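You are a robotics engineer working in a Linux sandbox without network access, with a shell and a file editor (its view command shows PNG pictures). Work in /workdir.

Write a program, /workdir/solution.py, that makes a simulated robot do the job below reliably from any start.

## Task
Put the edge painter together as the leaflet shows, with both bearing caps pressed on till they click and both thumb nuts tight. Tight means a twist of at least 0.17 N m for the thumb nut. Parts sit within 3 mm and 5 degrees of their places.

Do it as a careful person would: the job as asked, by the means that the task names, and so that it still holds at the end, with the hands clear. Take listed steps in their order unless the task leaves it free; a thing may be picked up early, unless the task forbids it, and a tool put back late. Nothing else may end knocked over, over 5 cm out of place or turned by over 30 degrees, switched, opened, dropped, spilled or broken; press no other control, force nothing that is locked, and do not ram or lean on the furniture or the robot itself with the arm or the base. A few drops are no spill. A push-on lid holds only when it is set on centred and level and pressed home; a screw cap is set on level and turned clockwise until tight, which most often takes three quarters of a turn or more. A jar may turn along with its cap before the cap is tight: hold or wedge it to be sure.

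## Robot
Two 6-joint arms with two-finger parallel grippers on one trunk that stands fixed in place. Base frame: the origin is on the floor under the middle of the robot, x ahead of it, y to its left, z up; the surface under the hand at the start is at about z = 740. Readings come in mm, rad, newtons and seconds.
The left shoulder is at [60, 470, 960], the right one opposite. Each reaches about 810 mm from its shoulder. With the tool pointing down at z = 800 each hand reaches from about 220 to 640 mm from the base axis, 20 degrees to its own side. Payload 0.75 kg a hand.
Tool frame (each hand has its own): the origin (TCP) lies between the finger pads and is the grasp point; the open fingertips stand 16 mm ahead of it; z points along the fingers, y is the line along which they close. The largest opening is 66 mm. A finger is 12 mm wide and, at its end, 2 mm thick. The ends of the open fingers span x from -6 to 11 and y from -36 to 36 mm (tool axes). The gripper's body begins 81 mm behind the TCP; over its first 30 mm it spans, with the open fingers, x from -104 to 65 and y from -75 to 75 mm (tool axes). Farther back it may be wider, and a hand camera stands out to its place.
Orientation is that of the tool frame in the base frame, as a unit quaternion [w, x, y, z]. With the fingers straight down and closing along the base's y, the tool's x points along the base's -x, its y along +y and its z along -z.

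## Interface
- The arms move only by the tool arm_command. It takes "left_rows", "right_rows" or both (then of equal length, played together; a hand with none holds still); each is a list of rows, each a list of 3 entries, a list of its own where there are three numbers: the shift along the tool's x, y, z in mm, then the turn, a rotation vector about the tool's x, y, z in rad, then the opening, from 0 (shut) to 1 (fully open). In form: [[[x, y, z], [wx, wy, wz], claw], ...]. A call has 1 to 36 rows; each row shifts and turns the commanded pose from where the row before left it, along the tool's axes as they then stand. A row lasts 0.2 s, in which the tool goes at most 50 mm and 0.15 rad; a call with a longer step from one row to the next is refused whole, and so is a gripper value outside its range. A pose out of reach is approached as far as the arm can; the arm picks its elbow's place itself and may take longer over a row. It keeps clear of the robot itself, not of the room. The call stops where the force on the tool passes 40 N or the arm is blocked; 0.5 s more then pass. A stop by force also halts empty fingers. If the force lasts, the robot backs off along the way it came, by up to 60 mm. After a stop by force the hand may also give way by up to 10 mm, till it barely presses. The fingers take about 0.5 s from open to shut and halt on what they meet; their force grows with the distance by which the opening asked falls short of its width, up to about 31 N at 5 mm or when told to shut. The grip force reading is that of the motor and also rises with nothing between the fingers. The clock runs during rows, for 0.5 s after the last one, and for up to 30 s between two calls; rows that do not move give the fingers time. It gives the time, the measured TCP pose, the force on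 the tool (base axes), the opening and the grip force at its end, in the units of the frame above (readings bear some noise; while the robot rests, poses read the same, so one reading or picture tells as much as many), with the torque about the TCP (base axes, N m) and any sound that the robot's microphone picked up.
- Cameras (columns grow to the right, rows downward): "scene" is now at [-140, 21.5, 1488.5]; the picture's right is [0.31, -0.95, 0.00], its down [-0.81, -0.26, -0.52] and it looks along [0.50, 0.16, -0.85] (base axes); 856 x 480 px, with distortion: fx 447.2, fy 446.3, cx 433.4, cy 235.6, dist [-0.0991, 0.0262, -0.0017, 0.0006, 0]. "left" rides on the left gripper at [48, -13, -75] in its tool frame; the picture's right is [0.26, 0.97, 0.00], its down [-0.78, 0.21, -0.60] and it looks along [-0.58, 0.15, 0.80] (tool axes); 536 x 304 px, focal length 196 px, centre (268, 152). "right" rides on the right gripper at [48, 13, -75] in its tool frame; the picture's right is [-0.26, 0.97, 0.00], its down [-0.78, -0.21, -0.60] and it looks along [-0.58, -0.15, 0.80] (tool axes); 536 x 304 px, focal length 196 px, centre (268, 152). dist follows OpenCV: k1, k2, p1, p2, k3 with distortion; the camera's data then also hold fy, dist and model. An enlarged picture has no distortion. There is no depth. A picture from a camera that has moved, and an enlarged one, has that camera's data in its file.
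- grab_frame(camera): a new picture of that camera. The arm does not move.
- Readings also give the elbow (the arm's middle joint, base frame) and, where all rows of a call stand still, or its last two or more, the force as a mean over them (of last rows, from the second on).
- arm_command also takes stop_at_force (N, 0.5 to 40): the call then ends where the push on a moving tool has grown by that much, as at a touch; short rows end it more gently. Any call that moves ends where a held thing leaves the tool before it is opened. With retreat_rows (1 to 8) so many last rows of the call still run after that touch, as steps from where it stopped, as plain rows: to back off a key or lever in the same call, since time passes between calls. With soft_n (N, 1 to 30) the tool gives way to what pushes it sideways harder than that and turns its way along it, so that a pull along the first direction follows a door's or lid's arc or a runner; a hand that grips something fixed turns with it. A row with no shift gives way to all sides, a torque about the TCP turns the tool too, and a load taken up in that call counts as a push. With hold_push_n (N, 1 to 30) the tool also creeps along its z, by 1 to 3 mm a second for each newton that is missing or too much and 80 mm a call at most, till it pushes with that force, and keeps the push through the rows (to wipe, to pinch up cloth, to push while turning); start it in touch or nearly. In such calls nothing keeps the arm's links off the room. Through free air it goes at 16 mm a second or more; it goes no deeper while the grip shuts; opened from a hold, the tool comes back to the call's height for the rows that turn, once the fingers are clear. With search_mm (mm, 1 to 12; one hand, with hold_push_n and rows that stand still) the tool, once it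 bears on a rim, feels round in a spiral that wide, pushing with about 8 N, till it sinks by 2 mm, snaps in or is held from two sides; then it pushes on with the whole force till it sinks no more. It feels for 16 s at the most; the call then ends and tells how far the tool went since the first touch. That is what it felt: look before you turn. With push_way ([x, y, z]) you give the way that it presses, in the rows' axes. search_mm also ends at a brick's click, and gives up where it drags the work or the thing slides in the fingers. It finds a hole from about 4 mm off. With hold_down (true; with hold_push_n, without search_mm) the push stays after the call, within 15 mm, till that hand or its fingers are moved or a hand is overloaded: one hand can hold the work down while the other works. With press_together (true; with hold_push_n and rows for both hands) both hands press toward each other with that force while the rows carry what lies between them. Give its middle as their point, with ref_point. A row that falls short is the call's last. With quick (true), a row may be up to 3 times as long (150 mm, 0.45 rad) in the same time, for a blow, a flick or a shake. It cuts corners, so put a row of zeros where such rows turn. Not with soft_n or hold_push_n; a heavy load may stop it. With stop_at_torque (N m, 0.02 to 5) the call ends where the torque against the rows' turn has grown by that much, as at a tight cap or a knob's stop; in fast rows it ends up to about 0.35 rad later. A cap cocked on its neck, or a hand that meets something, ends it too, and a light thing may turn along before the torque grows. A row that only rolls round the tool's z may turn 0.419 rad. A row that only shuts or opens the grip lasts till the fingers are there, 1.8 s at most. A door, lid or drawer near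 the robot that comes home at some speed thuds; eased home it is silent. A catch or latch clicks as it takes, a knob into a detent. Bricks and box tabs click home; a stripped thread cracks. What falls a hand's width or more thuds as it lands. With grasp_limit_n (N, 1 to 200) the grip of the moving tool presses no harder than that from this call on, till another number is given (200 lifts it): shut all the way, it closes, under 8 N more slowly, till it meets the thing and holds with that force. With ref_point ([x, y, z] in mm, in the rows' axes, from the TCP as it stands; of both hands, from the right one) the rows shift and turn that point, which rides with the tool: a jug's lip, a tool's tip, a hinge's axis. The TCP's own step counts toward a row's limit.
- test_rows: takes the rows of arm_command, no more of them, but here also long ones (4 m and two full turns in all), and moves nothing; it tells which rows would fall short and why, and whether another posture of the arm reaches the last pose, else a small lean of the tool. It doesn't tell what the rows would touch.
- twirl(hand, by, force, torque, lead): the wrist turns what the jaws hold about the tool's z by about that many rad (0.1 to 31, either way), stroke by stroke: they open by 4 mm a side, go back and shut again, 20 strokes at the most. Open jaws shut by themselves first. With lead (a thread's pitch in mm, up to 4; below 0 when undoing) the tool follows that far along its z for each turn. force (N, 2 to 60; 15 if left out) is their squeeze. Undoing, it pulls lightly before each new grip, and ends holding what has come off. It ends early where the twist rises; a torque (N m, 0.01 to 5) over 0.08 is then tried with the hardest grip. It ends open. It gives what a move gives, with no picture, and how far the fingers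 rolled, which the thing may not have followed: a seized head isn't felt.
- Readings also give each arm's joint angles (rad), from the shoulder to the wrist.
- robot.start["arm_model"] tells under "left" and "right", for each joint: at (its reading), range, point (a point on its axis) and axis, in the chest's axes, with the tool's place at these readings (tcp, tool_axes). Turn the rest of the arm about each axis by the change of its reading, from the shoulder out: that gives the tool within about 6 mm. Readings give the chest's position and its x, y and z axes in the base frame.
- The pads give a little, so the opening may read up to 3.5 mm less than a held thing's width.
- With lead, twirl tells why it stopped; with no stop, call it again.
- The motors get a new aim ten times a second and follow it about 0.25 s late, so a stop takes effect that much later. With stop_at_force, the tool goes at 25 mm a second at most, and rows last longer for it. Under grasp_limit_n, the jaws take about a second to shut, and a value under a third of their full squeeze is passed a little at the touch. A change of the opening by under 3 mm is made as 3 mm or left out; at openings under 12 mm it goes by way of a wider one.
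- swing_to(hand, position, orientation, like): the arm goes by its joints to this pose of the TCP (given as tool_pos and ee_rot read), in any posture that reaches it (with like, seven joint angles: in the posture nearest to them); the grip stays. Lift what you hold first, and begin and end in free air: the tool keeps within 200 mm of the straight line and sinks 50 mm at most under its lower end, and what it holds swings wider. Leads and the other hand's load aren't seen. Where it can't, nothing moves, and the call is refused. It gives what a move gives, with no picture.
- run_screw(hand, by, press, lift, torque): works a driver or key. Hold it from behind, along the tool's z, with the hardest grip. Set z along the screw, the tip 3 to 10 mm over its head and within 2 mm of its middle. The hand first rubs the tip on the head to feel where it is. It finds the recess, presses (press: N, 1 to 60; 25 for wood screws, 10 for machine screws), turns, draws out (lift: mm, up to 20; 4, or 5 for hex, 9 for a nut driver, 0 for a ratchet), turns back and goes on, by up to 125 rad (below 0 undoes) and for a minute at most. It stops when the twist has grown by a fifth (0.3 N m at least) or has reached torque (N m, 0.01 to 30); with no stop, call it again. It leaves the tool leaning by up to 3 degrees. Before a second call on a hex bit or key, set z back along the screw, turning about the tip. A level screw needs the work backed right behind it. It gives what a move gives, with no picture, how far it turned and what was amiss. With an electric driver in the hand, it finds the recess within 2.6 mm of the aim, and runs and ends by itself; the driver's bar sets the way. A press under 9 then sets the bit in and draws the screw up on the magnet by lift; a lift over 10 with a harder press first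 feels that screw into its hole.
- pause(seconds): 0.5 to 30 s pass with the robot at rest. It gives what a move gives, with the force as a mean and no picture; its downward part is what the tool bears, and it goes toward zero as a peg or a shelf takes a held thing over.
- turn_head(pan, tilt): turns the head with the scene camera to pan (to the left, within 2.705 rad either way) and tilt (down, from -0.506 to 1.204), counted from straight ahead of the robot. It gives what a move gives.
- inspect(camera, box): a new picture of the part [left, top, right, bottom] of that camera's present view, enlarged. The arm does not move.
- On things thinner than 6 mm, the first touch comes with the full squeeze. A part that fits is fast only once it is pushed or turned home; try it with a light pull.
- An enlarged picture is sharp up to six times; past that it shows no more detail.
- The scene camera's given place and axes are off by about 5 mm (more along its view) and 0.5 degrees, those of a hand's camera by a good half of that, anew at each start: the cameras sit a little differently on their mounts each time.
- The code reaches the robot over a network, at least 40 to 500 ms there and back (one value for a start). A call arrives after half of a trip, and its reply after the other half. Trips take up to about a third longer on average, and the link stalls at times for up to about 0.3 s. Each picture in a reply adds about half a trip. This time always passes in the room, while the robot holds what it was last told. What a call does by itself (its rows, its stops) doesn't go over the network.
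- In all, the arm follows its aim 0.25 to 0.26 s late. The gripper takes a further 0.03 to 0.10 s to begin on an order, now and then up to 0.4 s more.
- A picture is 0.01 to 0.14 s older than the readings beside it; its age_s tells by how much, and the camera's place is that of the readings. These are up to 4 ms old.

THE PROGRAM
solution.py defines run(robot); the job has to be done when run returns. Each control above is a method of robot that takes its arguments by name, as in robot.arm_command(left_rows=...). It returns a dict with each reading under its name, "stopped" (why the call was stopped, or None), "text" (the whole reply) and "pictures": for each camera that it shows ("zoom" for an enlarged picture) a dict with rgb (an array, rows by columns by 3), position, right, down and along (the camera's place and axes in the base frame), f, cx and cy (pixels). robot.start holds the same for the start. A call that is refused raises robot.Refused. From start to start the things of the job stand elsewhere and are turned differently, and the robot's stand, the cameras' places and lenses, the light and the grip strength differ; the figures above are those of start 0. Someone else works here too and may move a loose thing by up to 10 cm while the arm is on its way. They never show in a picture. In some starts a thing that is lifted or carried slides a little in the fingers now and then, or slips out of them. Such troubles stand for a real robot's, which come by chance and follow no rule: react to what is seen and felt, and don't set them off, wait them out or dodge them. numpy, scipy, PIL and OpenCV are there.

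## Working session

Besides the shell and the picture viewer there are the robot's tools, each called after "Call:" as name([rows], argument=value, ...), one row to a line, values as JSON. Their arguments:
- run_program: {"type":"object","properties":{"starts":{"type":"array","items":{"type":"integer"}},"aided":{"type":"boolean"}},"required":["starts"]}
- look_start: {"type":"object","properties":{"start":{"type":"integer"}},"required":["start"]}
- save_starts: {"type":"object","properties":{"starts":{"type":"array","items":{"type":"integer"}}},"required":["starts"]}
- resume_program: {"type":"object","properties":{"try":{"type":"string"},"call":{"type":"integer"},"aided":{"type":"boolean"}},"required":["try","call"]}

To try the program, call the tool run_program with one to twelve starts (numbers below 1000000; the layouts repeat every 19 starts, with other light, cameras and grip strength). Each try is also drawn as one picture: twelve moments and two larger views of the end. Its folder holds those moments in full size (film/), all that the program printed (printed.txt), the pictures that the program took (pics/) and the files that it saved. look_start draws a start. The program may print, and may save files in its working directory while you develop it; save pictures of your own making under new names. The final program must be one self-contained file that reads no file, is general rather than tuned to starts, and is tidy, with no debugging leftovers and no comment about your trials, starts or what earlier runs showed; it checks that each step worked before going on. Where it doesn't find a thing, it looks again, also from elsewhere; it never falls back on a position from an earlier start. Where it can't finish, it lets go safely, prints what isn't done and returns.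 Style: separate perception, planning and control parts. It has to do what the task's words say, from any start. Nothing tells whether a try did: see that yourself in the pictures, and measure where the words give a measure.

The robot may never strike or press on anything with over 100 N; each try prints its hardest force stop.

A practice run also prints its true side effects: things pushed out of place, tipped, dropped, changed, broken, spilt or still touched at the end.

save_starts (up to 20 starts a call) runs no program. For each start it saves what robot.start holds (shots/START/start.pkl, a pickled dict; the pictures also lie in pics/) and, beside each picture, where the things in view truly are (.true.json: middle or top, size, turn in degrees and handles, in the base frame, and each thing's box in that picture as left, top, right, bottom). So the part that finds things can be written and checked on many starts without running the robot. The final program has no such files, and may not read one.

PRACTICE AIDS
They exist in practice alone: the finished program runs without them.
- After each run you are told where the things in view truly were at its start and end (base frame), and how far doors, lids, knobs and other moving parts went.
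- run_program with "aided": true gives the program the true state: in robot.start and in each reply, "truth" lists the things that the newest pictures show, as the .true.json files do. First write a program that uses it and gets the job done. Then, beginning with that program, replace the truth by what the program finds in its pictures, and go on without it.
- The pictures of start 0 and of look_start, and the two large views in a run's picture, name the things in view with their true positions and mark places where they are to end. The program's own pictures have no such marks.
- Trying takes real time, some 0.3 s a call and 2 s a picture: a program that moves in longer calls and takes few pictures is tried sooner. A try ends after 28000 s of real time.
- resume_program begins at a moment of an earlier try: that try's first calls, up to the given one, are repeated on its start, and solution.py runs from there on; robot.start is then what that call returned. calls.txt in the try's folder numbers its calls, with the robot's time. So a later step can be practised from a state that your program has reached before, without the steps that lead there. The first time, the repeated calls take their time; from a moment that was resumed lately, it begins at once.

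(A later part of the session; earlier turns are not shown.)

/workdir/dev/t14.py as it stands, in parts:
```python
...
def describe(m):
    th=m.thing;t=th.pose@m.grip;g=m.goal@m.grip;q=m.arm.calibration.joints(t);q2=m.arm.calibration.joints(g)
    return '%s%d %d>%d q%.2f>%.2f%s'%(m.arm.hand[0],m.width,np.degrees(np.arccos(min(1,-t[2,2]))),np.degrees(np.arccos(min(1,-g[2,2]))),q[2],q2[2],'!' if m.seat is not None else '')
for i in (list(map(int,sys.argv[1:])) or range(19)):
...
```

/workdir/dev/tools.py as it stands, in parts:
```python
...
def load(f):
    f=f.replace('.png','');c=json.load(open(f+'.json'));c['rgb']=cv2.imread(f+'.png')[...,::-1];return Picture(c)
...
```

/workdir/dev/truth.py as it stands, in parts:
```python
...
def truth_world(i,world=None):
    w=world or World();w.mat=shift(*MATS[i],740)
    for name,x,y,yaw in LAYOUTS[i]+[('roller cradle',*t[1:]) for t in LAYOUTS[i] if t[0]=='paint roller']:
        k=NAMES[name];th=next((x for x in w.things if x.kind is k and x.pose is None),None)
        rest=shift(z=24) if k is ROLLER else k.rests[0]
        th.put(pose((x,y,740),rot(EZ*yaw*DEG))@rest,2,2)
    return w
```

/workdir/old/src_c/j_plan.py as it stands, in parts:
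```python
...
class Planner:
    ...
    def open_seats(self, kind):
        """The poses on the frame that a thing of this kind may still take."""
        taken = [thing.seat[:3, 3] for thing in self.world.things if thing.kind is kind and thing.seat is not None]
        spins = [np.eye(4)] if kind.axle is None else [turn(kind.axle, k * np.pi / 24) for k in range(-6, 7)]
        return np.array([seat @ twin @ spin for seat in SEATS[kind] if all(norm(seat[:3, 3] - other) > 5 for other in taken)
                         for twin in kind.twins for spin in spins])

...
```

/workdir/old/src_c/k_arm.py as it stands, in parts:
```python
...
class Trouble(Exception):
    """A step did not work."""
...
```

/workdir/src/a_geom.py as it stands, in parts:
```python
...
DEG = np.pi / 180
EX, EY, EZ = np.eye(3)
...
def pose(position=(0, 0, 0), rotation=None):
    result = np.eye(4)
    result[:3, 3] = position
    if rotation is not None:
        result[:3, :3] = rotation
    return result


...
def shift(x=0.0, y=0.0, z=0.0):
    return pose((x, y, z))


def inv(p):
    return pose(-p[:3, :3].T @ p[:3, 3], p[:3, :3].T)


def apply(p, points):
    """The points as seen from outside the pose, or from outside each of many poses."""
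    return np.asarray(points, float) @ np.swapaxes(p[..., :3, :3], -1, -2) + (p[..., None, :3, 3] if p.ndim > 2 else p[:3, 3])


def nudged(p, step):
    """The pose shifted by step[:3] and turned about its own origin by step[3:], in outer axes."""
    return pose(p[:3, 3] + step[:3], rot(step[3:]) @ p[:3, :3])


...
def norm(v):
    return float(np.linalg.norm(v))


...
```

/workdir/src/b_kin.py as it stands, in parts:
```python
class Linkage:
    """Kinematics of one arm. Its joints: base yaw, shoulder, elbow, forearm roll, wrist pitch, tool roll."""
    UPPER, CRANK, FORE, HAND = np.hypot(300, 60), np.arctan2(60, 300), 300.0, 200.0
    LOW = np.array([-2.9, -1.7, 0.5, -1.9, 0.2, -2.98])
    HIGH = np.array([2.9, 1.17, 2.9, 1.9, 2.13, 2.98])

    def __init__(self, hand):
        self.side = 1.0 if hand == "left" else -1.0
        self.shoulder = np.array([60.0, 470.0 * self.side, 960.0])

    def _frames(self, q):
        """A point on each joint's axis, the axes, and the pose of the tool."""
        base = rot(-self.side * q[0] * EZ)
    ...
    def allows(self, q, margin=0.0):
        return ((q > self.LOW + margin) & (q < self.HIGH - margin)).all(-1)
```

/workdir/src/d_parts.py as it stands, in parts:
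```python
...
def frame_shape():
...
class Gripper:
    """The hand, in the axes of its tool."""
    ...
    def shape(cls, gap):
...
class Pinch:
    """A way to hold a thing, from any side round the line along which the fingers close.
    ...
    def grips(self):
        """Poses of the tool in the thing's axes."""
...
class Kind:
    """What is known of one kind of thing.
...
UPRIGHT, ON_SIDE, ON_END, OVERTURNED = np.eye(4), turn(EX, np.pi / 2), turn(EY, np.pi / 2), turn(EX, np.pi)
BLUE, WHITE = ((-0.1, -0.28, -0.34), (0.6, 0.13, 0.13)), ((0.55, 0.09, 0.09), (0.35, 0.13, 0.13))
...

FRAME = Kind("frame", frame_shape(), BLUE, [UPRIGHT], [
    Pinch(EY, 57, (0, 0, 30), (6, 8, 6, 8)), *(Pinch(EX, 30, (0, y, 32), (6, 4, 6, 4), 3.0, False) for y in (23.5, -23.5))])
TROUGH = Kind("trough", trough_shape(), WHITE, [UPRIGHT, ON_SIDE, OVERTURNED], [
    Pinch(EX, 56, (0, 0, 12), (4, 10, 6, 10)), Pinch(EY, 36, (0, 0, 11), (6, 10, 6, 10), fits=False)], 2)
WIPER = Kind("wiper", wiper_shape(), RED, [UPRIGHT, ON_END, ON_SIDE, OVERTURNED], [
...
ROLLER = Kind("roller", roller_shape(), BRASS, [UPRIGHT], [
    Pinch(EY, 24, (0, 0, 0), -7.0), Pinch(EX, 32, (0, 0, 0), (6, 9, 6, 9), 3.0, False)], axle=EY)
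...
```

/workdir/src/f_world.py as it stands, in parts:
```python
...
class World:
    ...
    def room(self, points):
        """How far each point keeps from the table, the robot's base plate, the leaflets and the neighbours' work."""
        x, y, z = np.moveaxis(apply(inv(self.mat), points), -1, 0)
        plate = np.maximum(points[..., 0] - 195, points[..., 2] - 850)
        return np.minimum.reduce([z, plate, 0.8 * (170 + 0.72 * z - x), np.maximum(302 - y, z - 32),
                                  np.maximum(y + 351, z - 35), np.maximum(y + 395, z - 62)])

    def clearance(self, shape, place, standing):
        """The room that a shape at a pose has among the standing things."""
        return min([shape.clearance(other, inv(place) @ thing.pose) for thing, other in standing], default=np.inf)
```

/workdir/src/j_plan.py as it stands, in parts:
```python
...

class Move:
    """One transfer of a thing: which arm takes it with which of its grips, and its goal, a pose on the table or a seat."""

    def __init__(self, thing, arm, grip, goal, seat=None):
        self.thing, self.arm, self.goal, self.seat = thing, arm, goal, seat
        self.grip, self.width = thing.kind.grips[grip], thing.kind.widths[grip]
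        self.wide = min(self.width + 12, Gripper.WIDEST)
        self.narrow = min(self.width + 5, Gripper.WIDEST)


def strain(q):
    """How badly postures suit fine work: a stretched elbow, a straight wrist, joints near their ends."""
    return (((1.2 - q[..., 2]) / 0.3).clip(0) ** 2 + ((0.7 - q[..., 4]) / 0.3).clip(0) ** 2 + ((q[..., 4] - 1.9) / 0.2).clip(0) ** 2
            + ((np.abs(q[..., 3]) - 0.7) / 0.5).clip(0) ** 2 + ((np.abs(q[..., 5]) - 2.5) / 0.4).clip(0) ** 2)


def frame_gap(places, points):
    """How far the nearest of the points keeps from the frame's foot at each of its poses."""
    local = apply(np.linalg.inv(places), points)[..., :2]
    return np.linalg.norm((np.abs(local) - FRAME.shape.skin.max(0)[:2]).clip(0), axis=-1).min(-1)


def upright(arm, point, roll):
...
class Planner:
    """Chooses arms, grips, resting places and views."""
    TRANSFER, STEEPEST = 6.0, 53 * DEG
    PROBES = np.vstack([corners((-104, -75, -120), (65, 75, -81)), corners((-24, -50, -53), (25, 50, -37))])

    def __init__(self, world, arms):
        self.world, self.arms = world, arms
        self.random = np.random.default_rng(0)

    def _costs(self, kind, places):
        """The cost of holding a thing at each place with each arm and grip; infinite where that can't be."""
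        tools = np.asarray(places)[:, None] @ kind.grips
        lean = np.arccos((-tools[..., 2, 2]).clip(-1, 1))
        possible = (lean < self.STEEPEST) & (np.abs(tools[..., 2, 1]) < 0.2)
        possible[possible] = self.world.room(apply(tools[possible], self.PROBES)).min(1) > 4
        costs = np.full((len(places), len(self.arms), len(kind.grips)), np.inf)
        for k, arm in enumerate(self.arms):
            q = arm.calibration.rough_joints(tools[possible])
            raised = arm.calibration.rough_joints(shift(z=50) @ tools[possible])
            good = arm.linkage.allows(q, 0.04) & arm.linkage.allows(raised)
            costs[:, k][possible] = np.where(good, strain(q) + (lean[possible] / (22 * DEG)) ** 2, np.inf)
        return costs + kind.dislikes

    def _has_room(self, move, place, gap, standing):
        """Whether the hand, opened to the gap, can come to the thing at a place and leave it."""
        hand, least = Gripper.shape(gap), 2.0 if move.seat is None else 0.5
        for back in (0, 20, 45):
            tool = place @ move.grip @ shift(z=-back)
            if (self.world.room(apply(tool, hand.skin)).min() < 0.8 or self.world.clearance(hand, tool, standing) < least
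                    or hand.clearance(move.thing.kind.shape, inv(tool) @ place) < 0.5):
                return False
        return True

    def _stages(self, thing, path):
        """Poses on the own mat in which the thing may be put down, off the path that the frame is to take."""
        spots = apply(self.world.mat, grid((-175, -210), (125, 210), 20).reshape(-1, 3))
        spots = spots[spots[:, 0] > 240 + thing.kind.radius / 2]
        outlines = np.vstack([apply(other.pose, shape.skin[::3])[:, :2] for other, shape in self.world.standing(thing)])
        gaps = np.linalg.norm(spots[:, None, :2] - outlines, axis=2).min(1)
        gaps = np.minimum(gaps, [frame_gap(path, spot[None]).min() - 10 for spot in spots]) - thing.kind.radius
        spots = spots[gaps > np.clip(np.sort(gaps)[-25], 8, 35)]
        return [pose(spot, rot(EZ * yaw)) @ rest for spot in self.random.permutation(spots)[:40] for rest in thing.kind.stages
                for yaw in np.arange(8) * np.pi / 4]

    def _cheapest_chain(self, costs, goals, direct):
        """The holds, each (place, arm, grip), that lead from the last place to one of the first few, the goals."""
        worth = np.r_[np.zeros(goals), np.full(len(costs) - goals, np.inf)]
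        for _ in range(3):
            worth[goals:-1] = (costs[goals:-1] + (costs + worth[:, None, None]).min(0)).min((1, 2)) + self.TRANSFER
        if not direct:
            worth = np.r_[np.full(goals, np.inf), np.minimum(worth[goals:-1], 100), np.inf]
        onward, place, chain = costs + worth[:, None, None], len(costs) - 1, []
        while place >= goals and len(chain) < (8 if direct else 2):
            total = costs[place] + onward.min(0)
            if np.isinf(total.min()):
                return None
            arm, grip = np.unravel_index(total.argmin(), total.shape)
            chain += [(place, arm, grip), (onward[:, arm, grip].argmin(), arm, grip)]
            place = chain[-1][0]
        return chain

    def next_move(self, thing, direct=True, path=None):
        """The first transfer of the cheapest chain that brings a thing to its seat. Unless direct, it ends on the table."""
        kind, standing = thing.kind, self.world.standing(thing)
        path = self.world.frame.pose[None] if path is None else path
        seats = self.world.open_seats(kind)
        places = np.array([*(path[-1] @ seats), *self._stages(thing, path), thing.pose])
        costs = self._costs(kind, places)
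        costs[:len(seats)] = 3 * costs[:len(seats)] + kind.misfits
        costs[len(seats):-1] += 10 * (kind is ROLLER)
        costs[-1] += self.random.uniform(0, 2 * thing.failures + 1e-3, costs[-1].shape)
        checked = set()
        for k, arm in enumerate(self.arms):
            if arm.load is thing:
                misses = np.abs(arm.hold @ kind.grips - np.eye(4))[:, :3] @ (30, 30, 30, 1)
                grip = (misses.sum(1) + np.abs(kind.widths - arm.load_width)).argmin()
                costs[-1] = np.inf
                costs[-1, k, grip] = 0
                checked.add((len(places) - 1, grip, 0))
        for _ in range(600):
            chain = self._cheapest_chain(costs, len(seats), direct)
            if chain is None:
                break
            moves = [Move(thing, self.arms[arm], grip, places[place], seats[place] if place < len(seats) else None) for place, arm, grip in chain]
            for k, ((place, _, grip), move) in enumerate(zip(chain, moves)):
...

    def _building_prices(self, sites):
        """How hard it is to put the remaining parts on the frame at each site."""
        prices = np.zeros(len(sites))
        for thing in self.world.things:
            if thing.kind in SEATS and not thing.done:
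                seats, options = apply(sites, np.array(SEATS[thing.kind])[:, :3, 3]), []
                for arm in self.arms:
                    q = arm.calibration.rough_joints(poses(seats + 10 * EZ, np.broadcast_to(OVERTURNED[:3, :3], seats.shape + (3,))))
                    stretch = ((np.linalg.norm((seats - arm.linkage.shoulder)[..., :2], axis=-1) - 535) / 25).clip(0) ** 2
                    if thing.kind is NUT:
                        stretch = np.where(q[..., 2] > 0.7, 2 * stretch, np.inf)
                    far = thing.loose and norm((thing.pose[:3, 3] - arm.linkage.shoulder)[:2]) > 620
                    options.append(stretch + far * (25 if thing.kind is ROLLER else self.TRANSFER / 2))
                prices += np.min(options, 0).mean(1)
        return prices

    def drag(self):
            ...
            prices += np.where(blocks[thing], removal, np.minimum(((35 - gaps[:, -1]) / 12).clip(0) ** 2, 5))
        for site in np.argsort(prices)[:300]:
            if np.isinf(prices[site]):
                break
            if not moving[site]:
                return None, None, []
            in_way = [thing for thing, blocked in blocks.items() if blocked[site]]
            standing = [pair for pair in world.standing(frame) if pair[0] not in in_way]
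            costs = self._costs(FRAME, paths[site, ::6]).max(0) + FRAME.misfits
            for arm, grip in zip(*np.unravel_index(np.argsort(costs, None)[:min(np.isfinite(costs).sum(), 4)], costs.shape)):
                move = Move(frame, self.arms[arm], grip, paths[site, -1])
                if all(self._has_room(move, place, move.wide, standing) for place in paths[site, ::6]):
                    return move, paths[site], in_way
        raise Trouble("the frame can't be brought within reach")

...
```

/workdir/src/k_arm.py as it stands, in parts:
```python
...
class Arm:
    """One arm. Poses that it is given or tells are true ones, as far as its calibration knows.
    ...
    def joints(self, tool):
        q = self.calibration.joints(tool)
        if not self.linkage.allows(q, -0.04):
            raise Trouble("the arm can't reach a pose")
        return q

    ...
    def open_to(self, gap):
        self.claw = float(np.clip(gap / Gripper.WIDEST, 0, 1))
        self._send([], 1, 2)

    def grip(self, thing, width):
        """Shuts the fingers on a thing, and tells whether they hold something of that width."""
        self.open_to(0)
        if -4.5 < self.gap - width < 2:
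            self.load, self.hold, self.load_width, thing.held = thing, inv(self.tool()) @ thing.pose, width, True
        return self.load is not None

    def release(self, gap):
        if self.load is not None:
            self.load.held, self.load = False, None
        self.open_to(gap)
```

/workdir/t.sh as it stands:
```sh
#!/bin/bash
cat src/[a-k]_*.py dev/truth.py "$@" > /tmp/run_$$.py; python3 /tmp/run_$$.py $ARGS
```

```bash
cd /workdir && cat > /tmp/t.py <<'E'
def note(*a): pass
class FakeRobot:
    def __init__(s,i): s.start=pickle.load(open(f'shots/{i}/start.pkl','rb'))
w=truth_world(2);r=FakeRobot(2);arms=[Arm(r,w,h) for h in ('left','right')];P=Planner(w,arms)
for th in (w.trough,w.caps[0]):
  for skew in (0,15,-15):
    print(th.kind.name,skew)
    P0=nudged(th.pose,np.r_[0,0,0,0,0,skew*DEG])
    for k,g in enumerate(th.kind.grips):
        t=P0@g;lean=np.degrees(np.arccos(min(1,-t[2,2])))
        if lean>70 or abs(t[2,1])>0.2: continue
        for a in arms:
            wr=t[:3,3]-200*t[:3,2];span=norm(wr-a.linkage.shoulder)
            if span<612:
                q=a.linkage.joints(t)
                rm=w.room(apply(t,Gripper.shape(th.kind.widths[k]+12).skin)).min()
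                pr=w.room(apply(t,P.PROBES)).min()
                if pr>-12: print('  ',a.hand,th.kind.widths[k],'lean %.0f span %.0f'%(lean,span),q,'room %.1f probes %.1f'%(rm,pr),'camz %.0f'%((t@a.mount)[2,3]-740))
E
./t.sh /tmp/t.py
```

```text
trough 0
   left 56 lean 68 span 570 [ 0.84  1.25  0.89 -1.74  0.55  2.03] room -10.8 probes -10.8 camz 2
   left 56 lean 60 span 576 [ 0.83  1.24  0.83 -1.38  0.51  1.67] room 3.0 probes 3.0 camz 14
   left 56 lean 53 span 579 [ 0.82  1.2   0.8  -1.    0.54  1.31] room 8.1 probes 22.1 camz 31
   left 56 lean 45 span 593 [ 0.8   1.26  0.62 -0.64  0.67  0.95] room 8.1 probes 33.6 camz 43
   left 56 lean 45 span 588 [ 0.81  1.24  0.68 -0.68  0.64 -2.14] room 3.0 probes 3.0 camz 106
   left 56 lean 38 span 610 [0.78  nan  nan  nan  nan  nan] room 8.1 probes 39.7 camz 55
   left 56 lean 38 span 605 [ 0.79  1.38  0.33 -0.41  0.9  -2.43] room 8.0 probes 21.5 camz 109
   right 36 lean 68 span 603 [ 0.53  1.48  0.41  1.33  0.75 -1.62] room -11.8 probes -11.8 camz -1
   right 36 lean 60 span 607 [0.54  nan  nan  nan  nan  nan] room 2.0 probes 2.0 camz 11
   right 36 lean 53 span 611 [0.56  nan  nan  nan  nan  nan] room 5.1 probes 14.2 camz 26
trough 15
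   left 56 lean 68 span 603 [ 0.9   1.49  0.38 -1.31  0.87  1.64] room -10.8 probes -10.8 camz 2
   left 56 lean 60 span 606 [0.89  nan  nan  nan  nan  nan] room 3.0 probes 3.0 camz 14
   left 56 lean 53 span 608 [0.87  nan  nan  nan  nan  nan] room 8.1 probes 22.1 camz 31
trough -15
   left 56 lean 68 span 550 [ 0.76  1.18  1.06 -2.4   0.35  2.53] room -10.8 probes -10.8 camz 2
   left 56 lean 60 span 557 [ 0.75  1.16  1.   -1.81  0.22  1.94] room 3.0 probes 3.0 camz 14
   left 56 lean 53 span 562 [ 0.75  1.12  0.97 -0.92  0.24  1.06] room 8.1 probes 22.1 camz 31
   left 56 lean 45 span 578 [ 0.74  1.16  0.81 -0.4   0.43  0.54] room 8.1 probes 33.6 camz 43
   left 56 lean 45 span 573 [ 0.74  1.15  0.86 -0.44  0.4  -2.56] room 3.0 probes 3.0 camz 106
   left 56 lean 38 span 598 [ 0.73  1.27  0.53 -0.21  0.71  0.34] room 8.1 probes 39.7 camz 55
   left 56 lean 38 span 592 [ 0.73  1.23  0.63 -0.23  0.65 -2.78] room 8.0 probes 21.5 camz 109
   right 36 lean 68 span 574 [ 0.6   1.27  0.85  1.82  0.44 -2.04] room -11.8 probes -11.8 camz -1
   right 36 lean 60 span 580 [ 0.61  1.26  0.78  1.34  0.4  -1.56] room 2.0 probes 2.0 camz 11
   right 36 lean 53 span 586 [ 0.61  1.25  0.71  0.87  0.47 -1.1 ] room 5.1 probes 19.1 camz 26
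   right 36 lean 45 span 601 [ 0.63  1.34  0.46  0.5   0.67 -0.72] room 5.1 probes 30.6 camz 39
   right 36 lean 45 span 596 [0.62 1.3  0.56 0.54 0.62 2.36] room 0.0 probes 0.0 camz 104
bearing cap 0
   left 30 lean 37 span 611 [0.38  nan  nan  nan  nan  nan] room -4.9 probes -4.9 camz 49
   left 12 lean 60 span 575 [ 0.75  1.25  0.84 -1.32  0.8   1.8 ] room -4.0 probes -4.0 camz 7
   left 12 lean 52 span 575 [ 0.74  1.19  0.84 -1.09  0.79  1.6 ] room 2.3 probes 16.3 camz 25
   left 12 lean 45 span 585 [ 0.71  1.21  0.73 -0.83  0.83  1.35] room 2.3 probes 27.8 camz 38
   left 12 lean 45 span 582 [ 0.72  1.2   0.77 -0.85  0.82 -1.75] room -2.8 probes -2.8 camz 100
   left 12 lean 38 span 597 [ 0.68  1.28  0.54 -0.6   0.96  1.12] room 2.3 probes 33.9 camz 49
   left 12 lean 38 span 593 [ 0.69  1.25  0.6  -0.62  0.93 -1.99] room 2.2 probes 15.7 camz 103
   left 12 lean 30 span 608 [0.66  nan  nan  nan  nan  nan] room 2.2 probes 33.9 camz 104
bearing cap 15
   left 30 lean 30 span 598 [0.44 1.27 0.52 0.4  0.98 2.29] room -1.5 probes 14.7 camz 104
   left 30 lean 30 span 604 [ 0.45  1.33  0.37  0.38  1.05 -0.81] room -1.5 probes 14.7 camz 60
   left 30 lean 37 span 581 [0.41 1.17 0.77 0.61 0.78 2.07] room -0.5 probes 12.9 camz 103
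   left 30 lean 37 span 586 [ 0.42  1.19  0.71  0.59  0.81 -1.03] room -1.3 probes 13.5 camz 49
   left 30 lean 45 span 568 [0.39 1.13 0.91 0.89 0.67 1.79] room -2.8 probes -2.8 camz 100
   left 30 lean 45 span 571 [ 0.39  1.14  0.88  0.86  0.68 -1.31] room -1.4 probes 11.0 camz 38
   left 30 lean 52 span 560 [ 0.37  1.13  0.99  1.18  0.64 -1.62] room -1.3 probes 7.4 camz 25
   left 30 lean 60 span 554 [ 0.35  1.15  1.03  1.48  0.66 -1.91] room -3.4 probes -2.8 camz 11
bearing cap -15
   left 12 lean 60 span 544 [ 0.69  1.12  1.11 -1.66  0.51  2.  ] room -4.0 probes -4.0 camz 7
   left 12 lean 52 span 545 [ 0.68  1.07  1.1  -1.29  0.48  1.65] room 2.3 probes 16.3 camz 25
   left 12 lean 45 span 559 [ 0.66  1.09  0.99 -0.86  0.53  1.22] room 2.3 probes 27.8 camz 38
   left 12 lean 45 span 555 [ 0.67  1.08  1.03 -0.9   0.52 -1.87] room -2.8 probes -2.8 camz 100
   left 12 lean 38 span 576 [ 0.64  1.13  0.83 -0.54  0.67  0.89] room 2.3 probes 33.9 camz 49
   left 12 lean 38 span 571 [ 0.65  1.12  0.88 -0.57  0.64 -2.21] room 2.2 probes 15.7 camz 103
   left 12 lean 30 span 595 [ 0.62  1.23  0.57 -0.33  0.9   0.68] room 2.2 probes 39.4 camz 60
   left 12 lean 30 span 589 [ 0.62  1.19  0.66 -0.35  0.85 -2.43] room 2.2 probes 33.9 camz 104
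   left 12 lean 23 span 611 [0.6 nan nan nan nan nan] room 2.2 probes 41.6 camz 104
```

```bash
cd /workdir && python3 - <<'E'
s=open('src/j_plan.py').read()
a=s.index("class Move:");b=s.index("def strain(")
s=s[:a]+'''class Move:
    """One transfer of a thing: which arm takes it with which of its grips, and its goal, a pose on the table or a seat.

    A thing that is hard to reach is taken askew, so that the closing fingers turn it a little on the table.
    """

    def __init__(self, thing, arm, grip, goal, seat=None, skew=0.0):
        self.thing, self.arm, self.goal, self.seat, self.skew = thing, arm, goal, seat, skew
        self.grip, self.width = thing.kind.grips[grip], thing.kind.widths[grip]
        self.wide = min(self.width + 12 + 25 * abs(skew), Gripper.WIDEST)
        self.narrow = min(self.width + 5, Gripper.WIDEST)

    def taking(self, place):
        """The pose of the tool that takes the thing from a place."""
        return skewed(place, self.skew) @ self.grip


def skewed(place, angle):
    return nudged(place, np.r_[np.zeros(5), angle])


'''+s[b:]
s=s.replace("    TRANSFER, STEEPEST = 6.0, 53 * DEG\n","    TRANSFER, STEEPEST, SKEWS = 6.0, 53 * DEG, np.array([-16, -8, 8, 16, 0]) * DEG\n")
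s=s.replace("arm.linkage.allows(q, 0.04) & arm","arm.linkage.allows(q, 0.025) & arm")
a=s.index("    def _has_room(");b=s.index("    def _stages(")
s=s[:a]+'''    def _has_room(self, move, place, taking, standing):
        """Whether the open hand can come to the thing at a place to take it, or else leave it there."""
        hand, least = Gripper.shape(move.wide if taking else move.narrow), 2.0 if move.seat is None else 0.5
        for back in (0, 20, 45):
            tool = (move.taking(place) if taking else place @ move.grip) @ shift(z=-back)
            if (self.world.room(apply(tool, hand.skin)).min() < 0.8 or self.world.clearance(hand, tool, standing) < least
                    or hand.clearance(move.thing.kind.shape, inv(tool) @ place) < 0.5 + abs(move.skew) * 3):
                return False
        return True

'''+s[b:]
a=s.index("    def _cheapest_chain(");b=s.index("    def _building_prices(")
s=s[:a]+'''    def _cheapest_chain(self, costs, goals, direct):
        """The holds, each (place, arm, grip), that lead from one of the last places, by way of the middle ones, to one of
        the first few, the goals. Unless direct, only the way to the best of the middle ones."""
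        first = len(costs) - len(self.SKEWS)
        worth = np.r_[np.zeros(goals), np.full(len(costs) - goals, np.inf)]
        for _ in range(3):
            worth[goals:first] = (costs[goals:first] + (costs + worth[:, None, None]).min(0)).min((1, 2)) + self.TRANSFER
        if not direct:
            worth[:goals], worth[goals:first] = np.inf, np.minimum(worth[goals:first], 100)
        onward, places, chain = costs + worth[:, None, None], np.arange(first, len(costs)), []
        while places[0] >= goals and len(chain) < (8 if direct else 2):
            total = costs[places] + onward.min(0)
            if np.isinf(total.min()):
                return None
            k, arm, grip = np.unravel_index(total.argmin(), total.shape)
            chain += [(places[k], arm, grip), (onward[:, arm, grip].argmin(), arm, grip)]
            places = [chain[-1][0]]
        return chain

    def next_move(self, thing, direct=True, path=None):
        """The first transfer of the cheapest chain that brings a thing to its seat. Unless direct, it ends on the table."""
        kind, standing = thing.kind, self.world.standing(thing)
        path = self.world.frame.pose[None] if path is None else path
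        seats = self.world.open_seats(kind)
        places = [*(path[-1] @ seats), *self._stages(thing, path)]
        first, checked = len(places), set()
        skews = np.r_[np.zeros(first), self.SKEWS]
        costs = self._costs(kind, places + [skewed(thing.pose, skew) for skew in self.SKEWS])
        places += [thing.pose] * len(self.SKEWS)
        costs[:len(seats)] = 3 * costs[:len(seats)] + kind.misfits
        costs[len(seats):first] += 10 * (kind is ROLLER)
        costs[first:-1] += np.inf if kind.axle is not None else 5 + 20 * np.abs(skews[first:-1, None, None])
        costs[first:] += self.random.uniform(0, 2 * thing.failures + 1e-3, costs[first:].shape)
        for k, arm in enumerate(self.arms):
            if arm.load is thing:
                misses = np.abs(arm.hold @ kind.grips - np.eye(4))[:, :3] @ (30, 30, 30, 1)
                grip = (misses.sum(1) + np.abs(kind.widths - arm.load_width)).argmin()
                costs[first:] = np.inf
                costs[-1, k, grip] = 0
                checked.add((len(places) - 1, grip, True))
        for _ in range(600):
            chain = self._cheapest_chain(costs, len(seats), direct)
            if chain is None:
                break
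            moves = [Move(thing, self.arms[arm], grip, places[at], seats[at] if at < len(seats) else None, skews[at]) for at, arm, grip in chain]
            for (at, _, grip), move, taking in zip(chain, moves, itertools.cycle((True, False))):
                if (at, grip, taking) not in checked and not self._has_room(move, move.goal, taking, standing):
                    costs[at, :, grip] = np.inf
                    break
                checked.add((at, grip, taking))
            else:
                moves[0].goal, moves[0].seat = moves[1].goal, moves[1].seat
                return moves[0]
        raise Trouble("there is no way to move the " + kind.name)

'''+s[b:]
s=s.replace("self._has_room(move, place, move.wide, standing) for place","self._has_room(move, place, True, standing) for place")
open('src/j_plan.py','w').write(s)
s=open('src/b_kin.py').read()
s=s.replace("HIGH = np.array([2.9, 1.17,","HIGH = np.array([2.9, 1.185,")
open('src/b_kin.py','w').write(s)
s=open('src/d_parts.py').read()
s=s.replace("""    Pinch(EX, 56, (0, 0, 12), (4, 10, 6, 10)), Pinch(EY, 36, (0, 0, 11), (6, 10, 6, 10), fits=False)], 2)""","""    Pinch(EX, 56, (0, 0, 12), (4, 10, 6, 10)), Pinch(EY, 36, (0, 0, 11), (6, 10, 6, 10), fits=False),
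    *(Pinch(EX, 56, (0, y, 15), (4, 4, 4, 4), 3.0, False) for y in (8, -8))], 2)""")
s=s.replace("""FRAME = Kind("frame", frame_shape(), BLUE, [UPRIGHT], [
    Pinch(EY, 57, (0, 0, 30), (6, 8, 6, 8)), *(Pinch(EX, 30, (0, y, 32), (6, 4, 6, 4), 3.0, False) for y in (23.5, -23.5))])""","""FRAME = Kind("frame", frame_shape(), BLUE, [UPRIGHT], [Pinch(EY, 57, (0, 0, 30), (6, 8, 6, 8))])""")
open('src/d_parts.py','w').write(s)
s=open('src/j_plan.py').read()
s=s.replace(".max(0) + FRAME.misfits",".max(0)")
open('src/j_plan.py','w').write(s)
s=open('src/k_arm.py').read()
a=s.index("    def grip(");b=s.index("    def release(")
s=s[:a]+'''    def shut_on(self, width):
        """Shuts the fingers, and tells whether they hold something of that width."""
        self.open_to(0)
        return -4.5 < self.gap - width < 2

    def take(self, thing, width, hold):
        self.load, self.load_width, self.hold, thing.held = thing, width, hold, True

'''+s[b:]
open('src/k_arm.py','w').write(s)
s=open('dev/t14.py').read()
s=s.replace("t=th.pose@m.grip","t=m.taking(th.pose)").replace("'!' if m.seat is not None else '')","('!' if m.seat is not None else '')+(' skew%d'%(m.skew/DEG) if m.skew else ''))")
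open('dev/t14.py','w').write(s)
E
ARGS="2 6 9" ./t.sh dev/t14.py
```

```text
2 drag l57 7>7 q1.10>1.30 [-45.   0.   0.] | nut r [530, 536]
     ugh l56 52>52 q0.91>1.74 skew-8, l56 0>0 q1.84>1.19! | per l17 7>7 q0.88>1.41! | ler l24 0>0 q1.35>1.21! | cap view 4.2 11.6, l12 45>45 q0.89>1.06 skew-8, r30 37>52 q1.24>1.26, l30 14>15 q1.05>1.36! | cap r12 14>14 q1.06>1.85, r30 37>52 q1.08>1.15, l30 14>15 q0.97>1.59! | eck r34 30>30 q1.55>0.88! | nut r22 7>7 q1.34>1.04! | nut r22 0>0 q1.50>1.24, l22 14>15 q0.97>1.46! 3s
6 drag l57 15>15 q1.12>1.57 [-120.    0.    0.] | nut r [451, 509]
     ugh l56 22>22 q1.60>1.47! | per l17 0>0 q1.10>1.43! | ler l24 0>0 q1.64>1.24! | cap r30 22>22 q1.98>1.49, r30 52>37 q1.24>1.33, r30 0>0 q1.26>1.16! | cap l12 37>37 q0.79>1.40, l30 37>52 q1.54>1.20, l30 0>0 q1.16>1.20! | eck r34 7>7 q1.86>1.21! | nut r22 0>0 q1.16>1.32! | nut r22 22>22 q1.54>1.26! 3s
9 aside  nut l22 0>0 q1.15>1.77 | drag l57 30>30 q0.78>1.15 [-105.   75.  -48.] | nut r [552, 501]
     ugh l56 37>37 q0.76>1.90, l56 0>0 q1.97>1.23! | per r29 45>45 q1.08>0.83, l17 0>0 q1.96>1.22! | ler l24 7>0 q1.01>1.24! | cap r30 37>52 q1.88>1.43, l30 14>15 q0.98>1.41! | cap r30 52>37 q1.09>1.89, l30 14>15 q0.85>1.66! | eck r34 30>30 q1.50>0.93! | nut l22 0>0 q1.04>1.35! | nut l22 7>7 q1.67>1.20! 3s
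```

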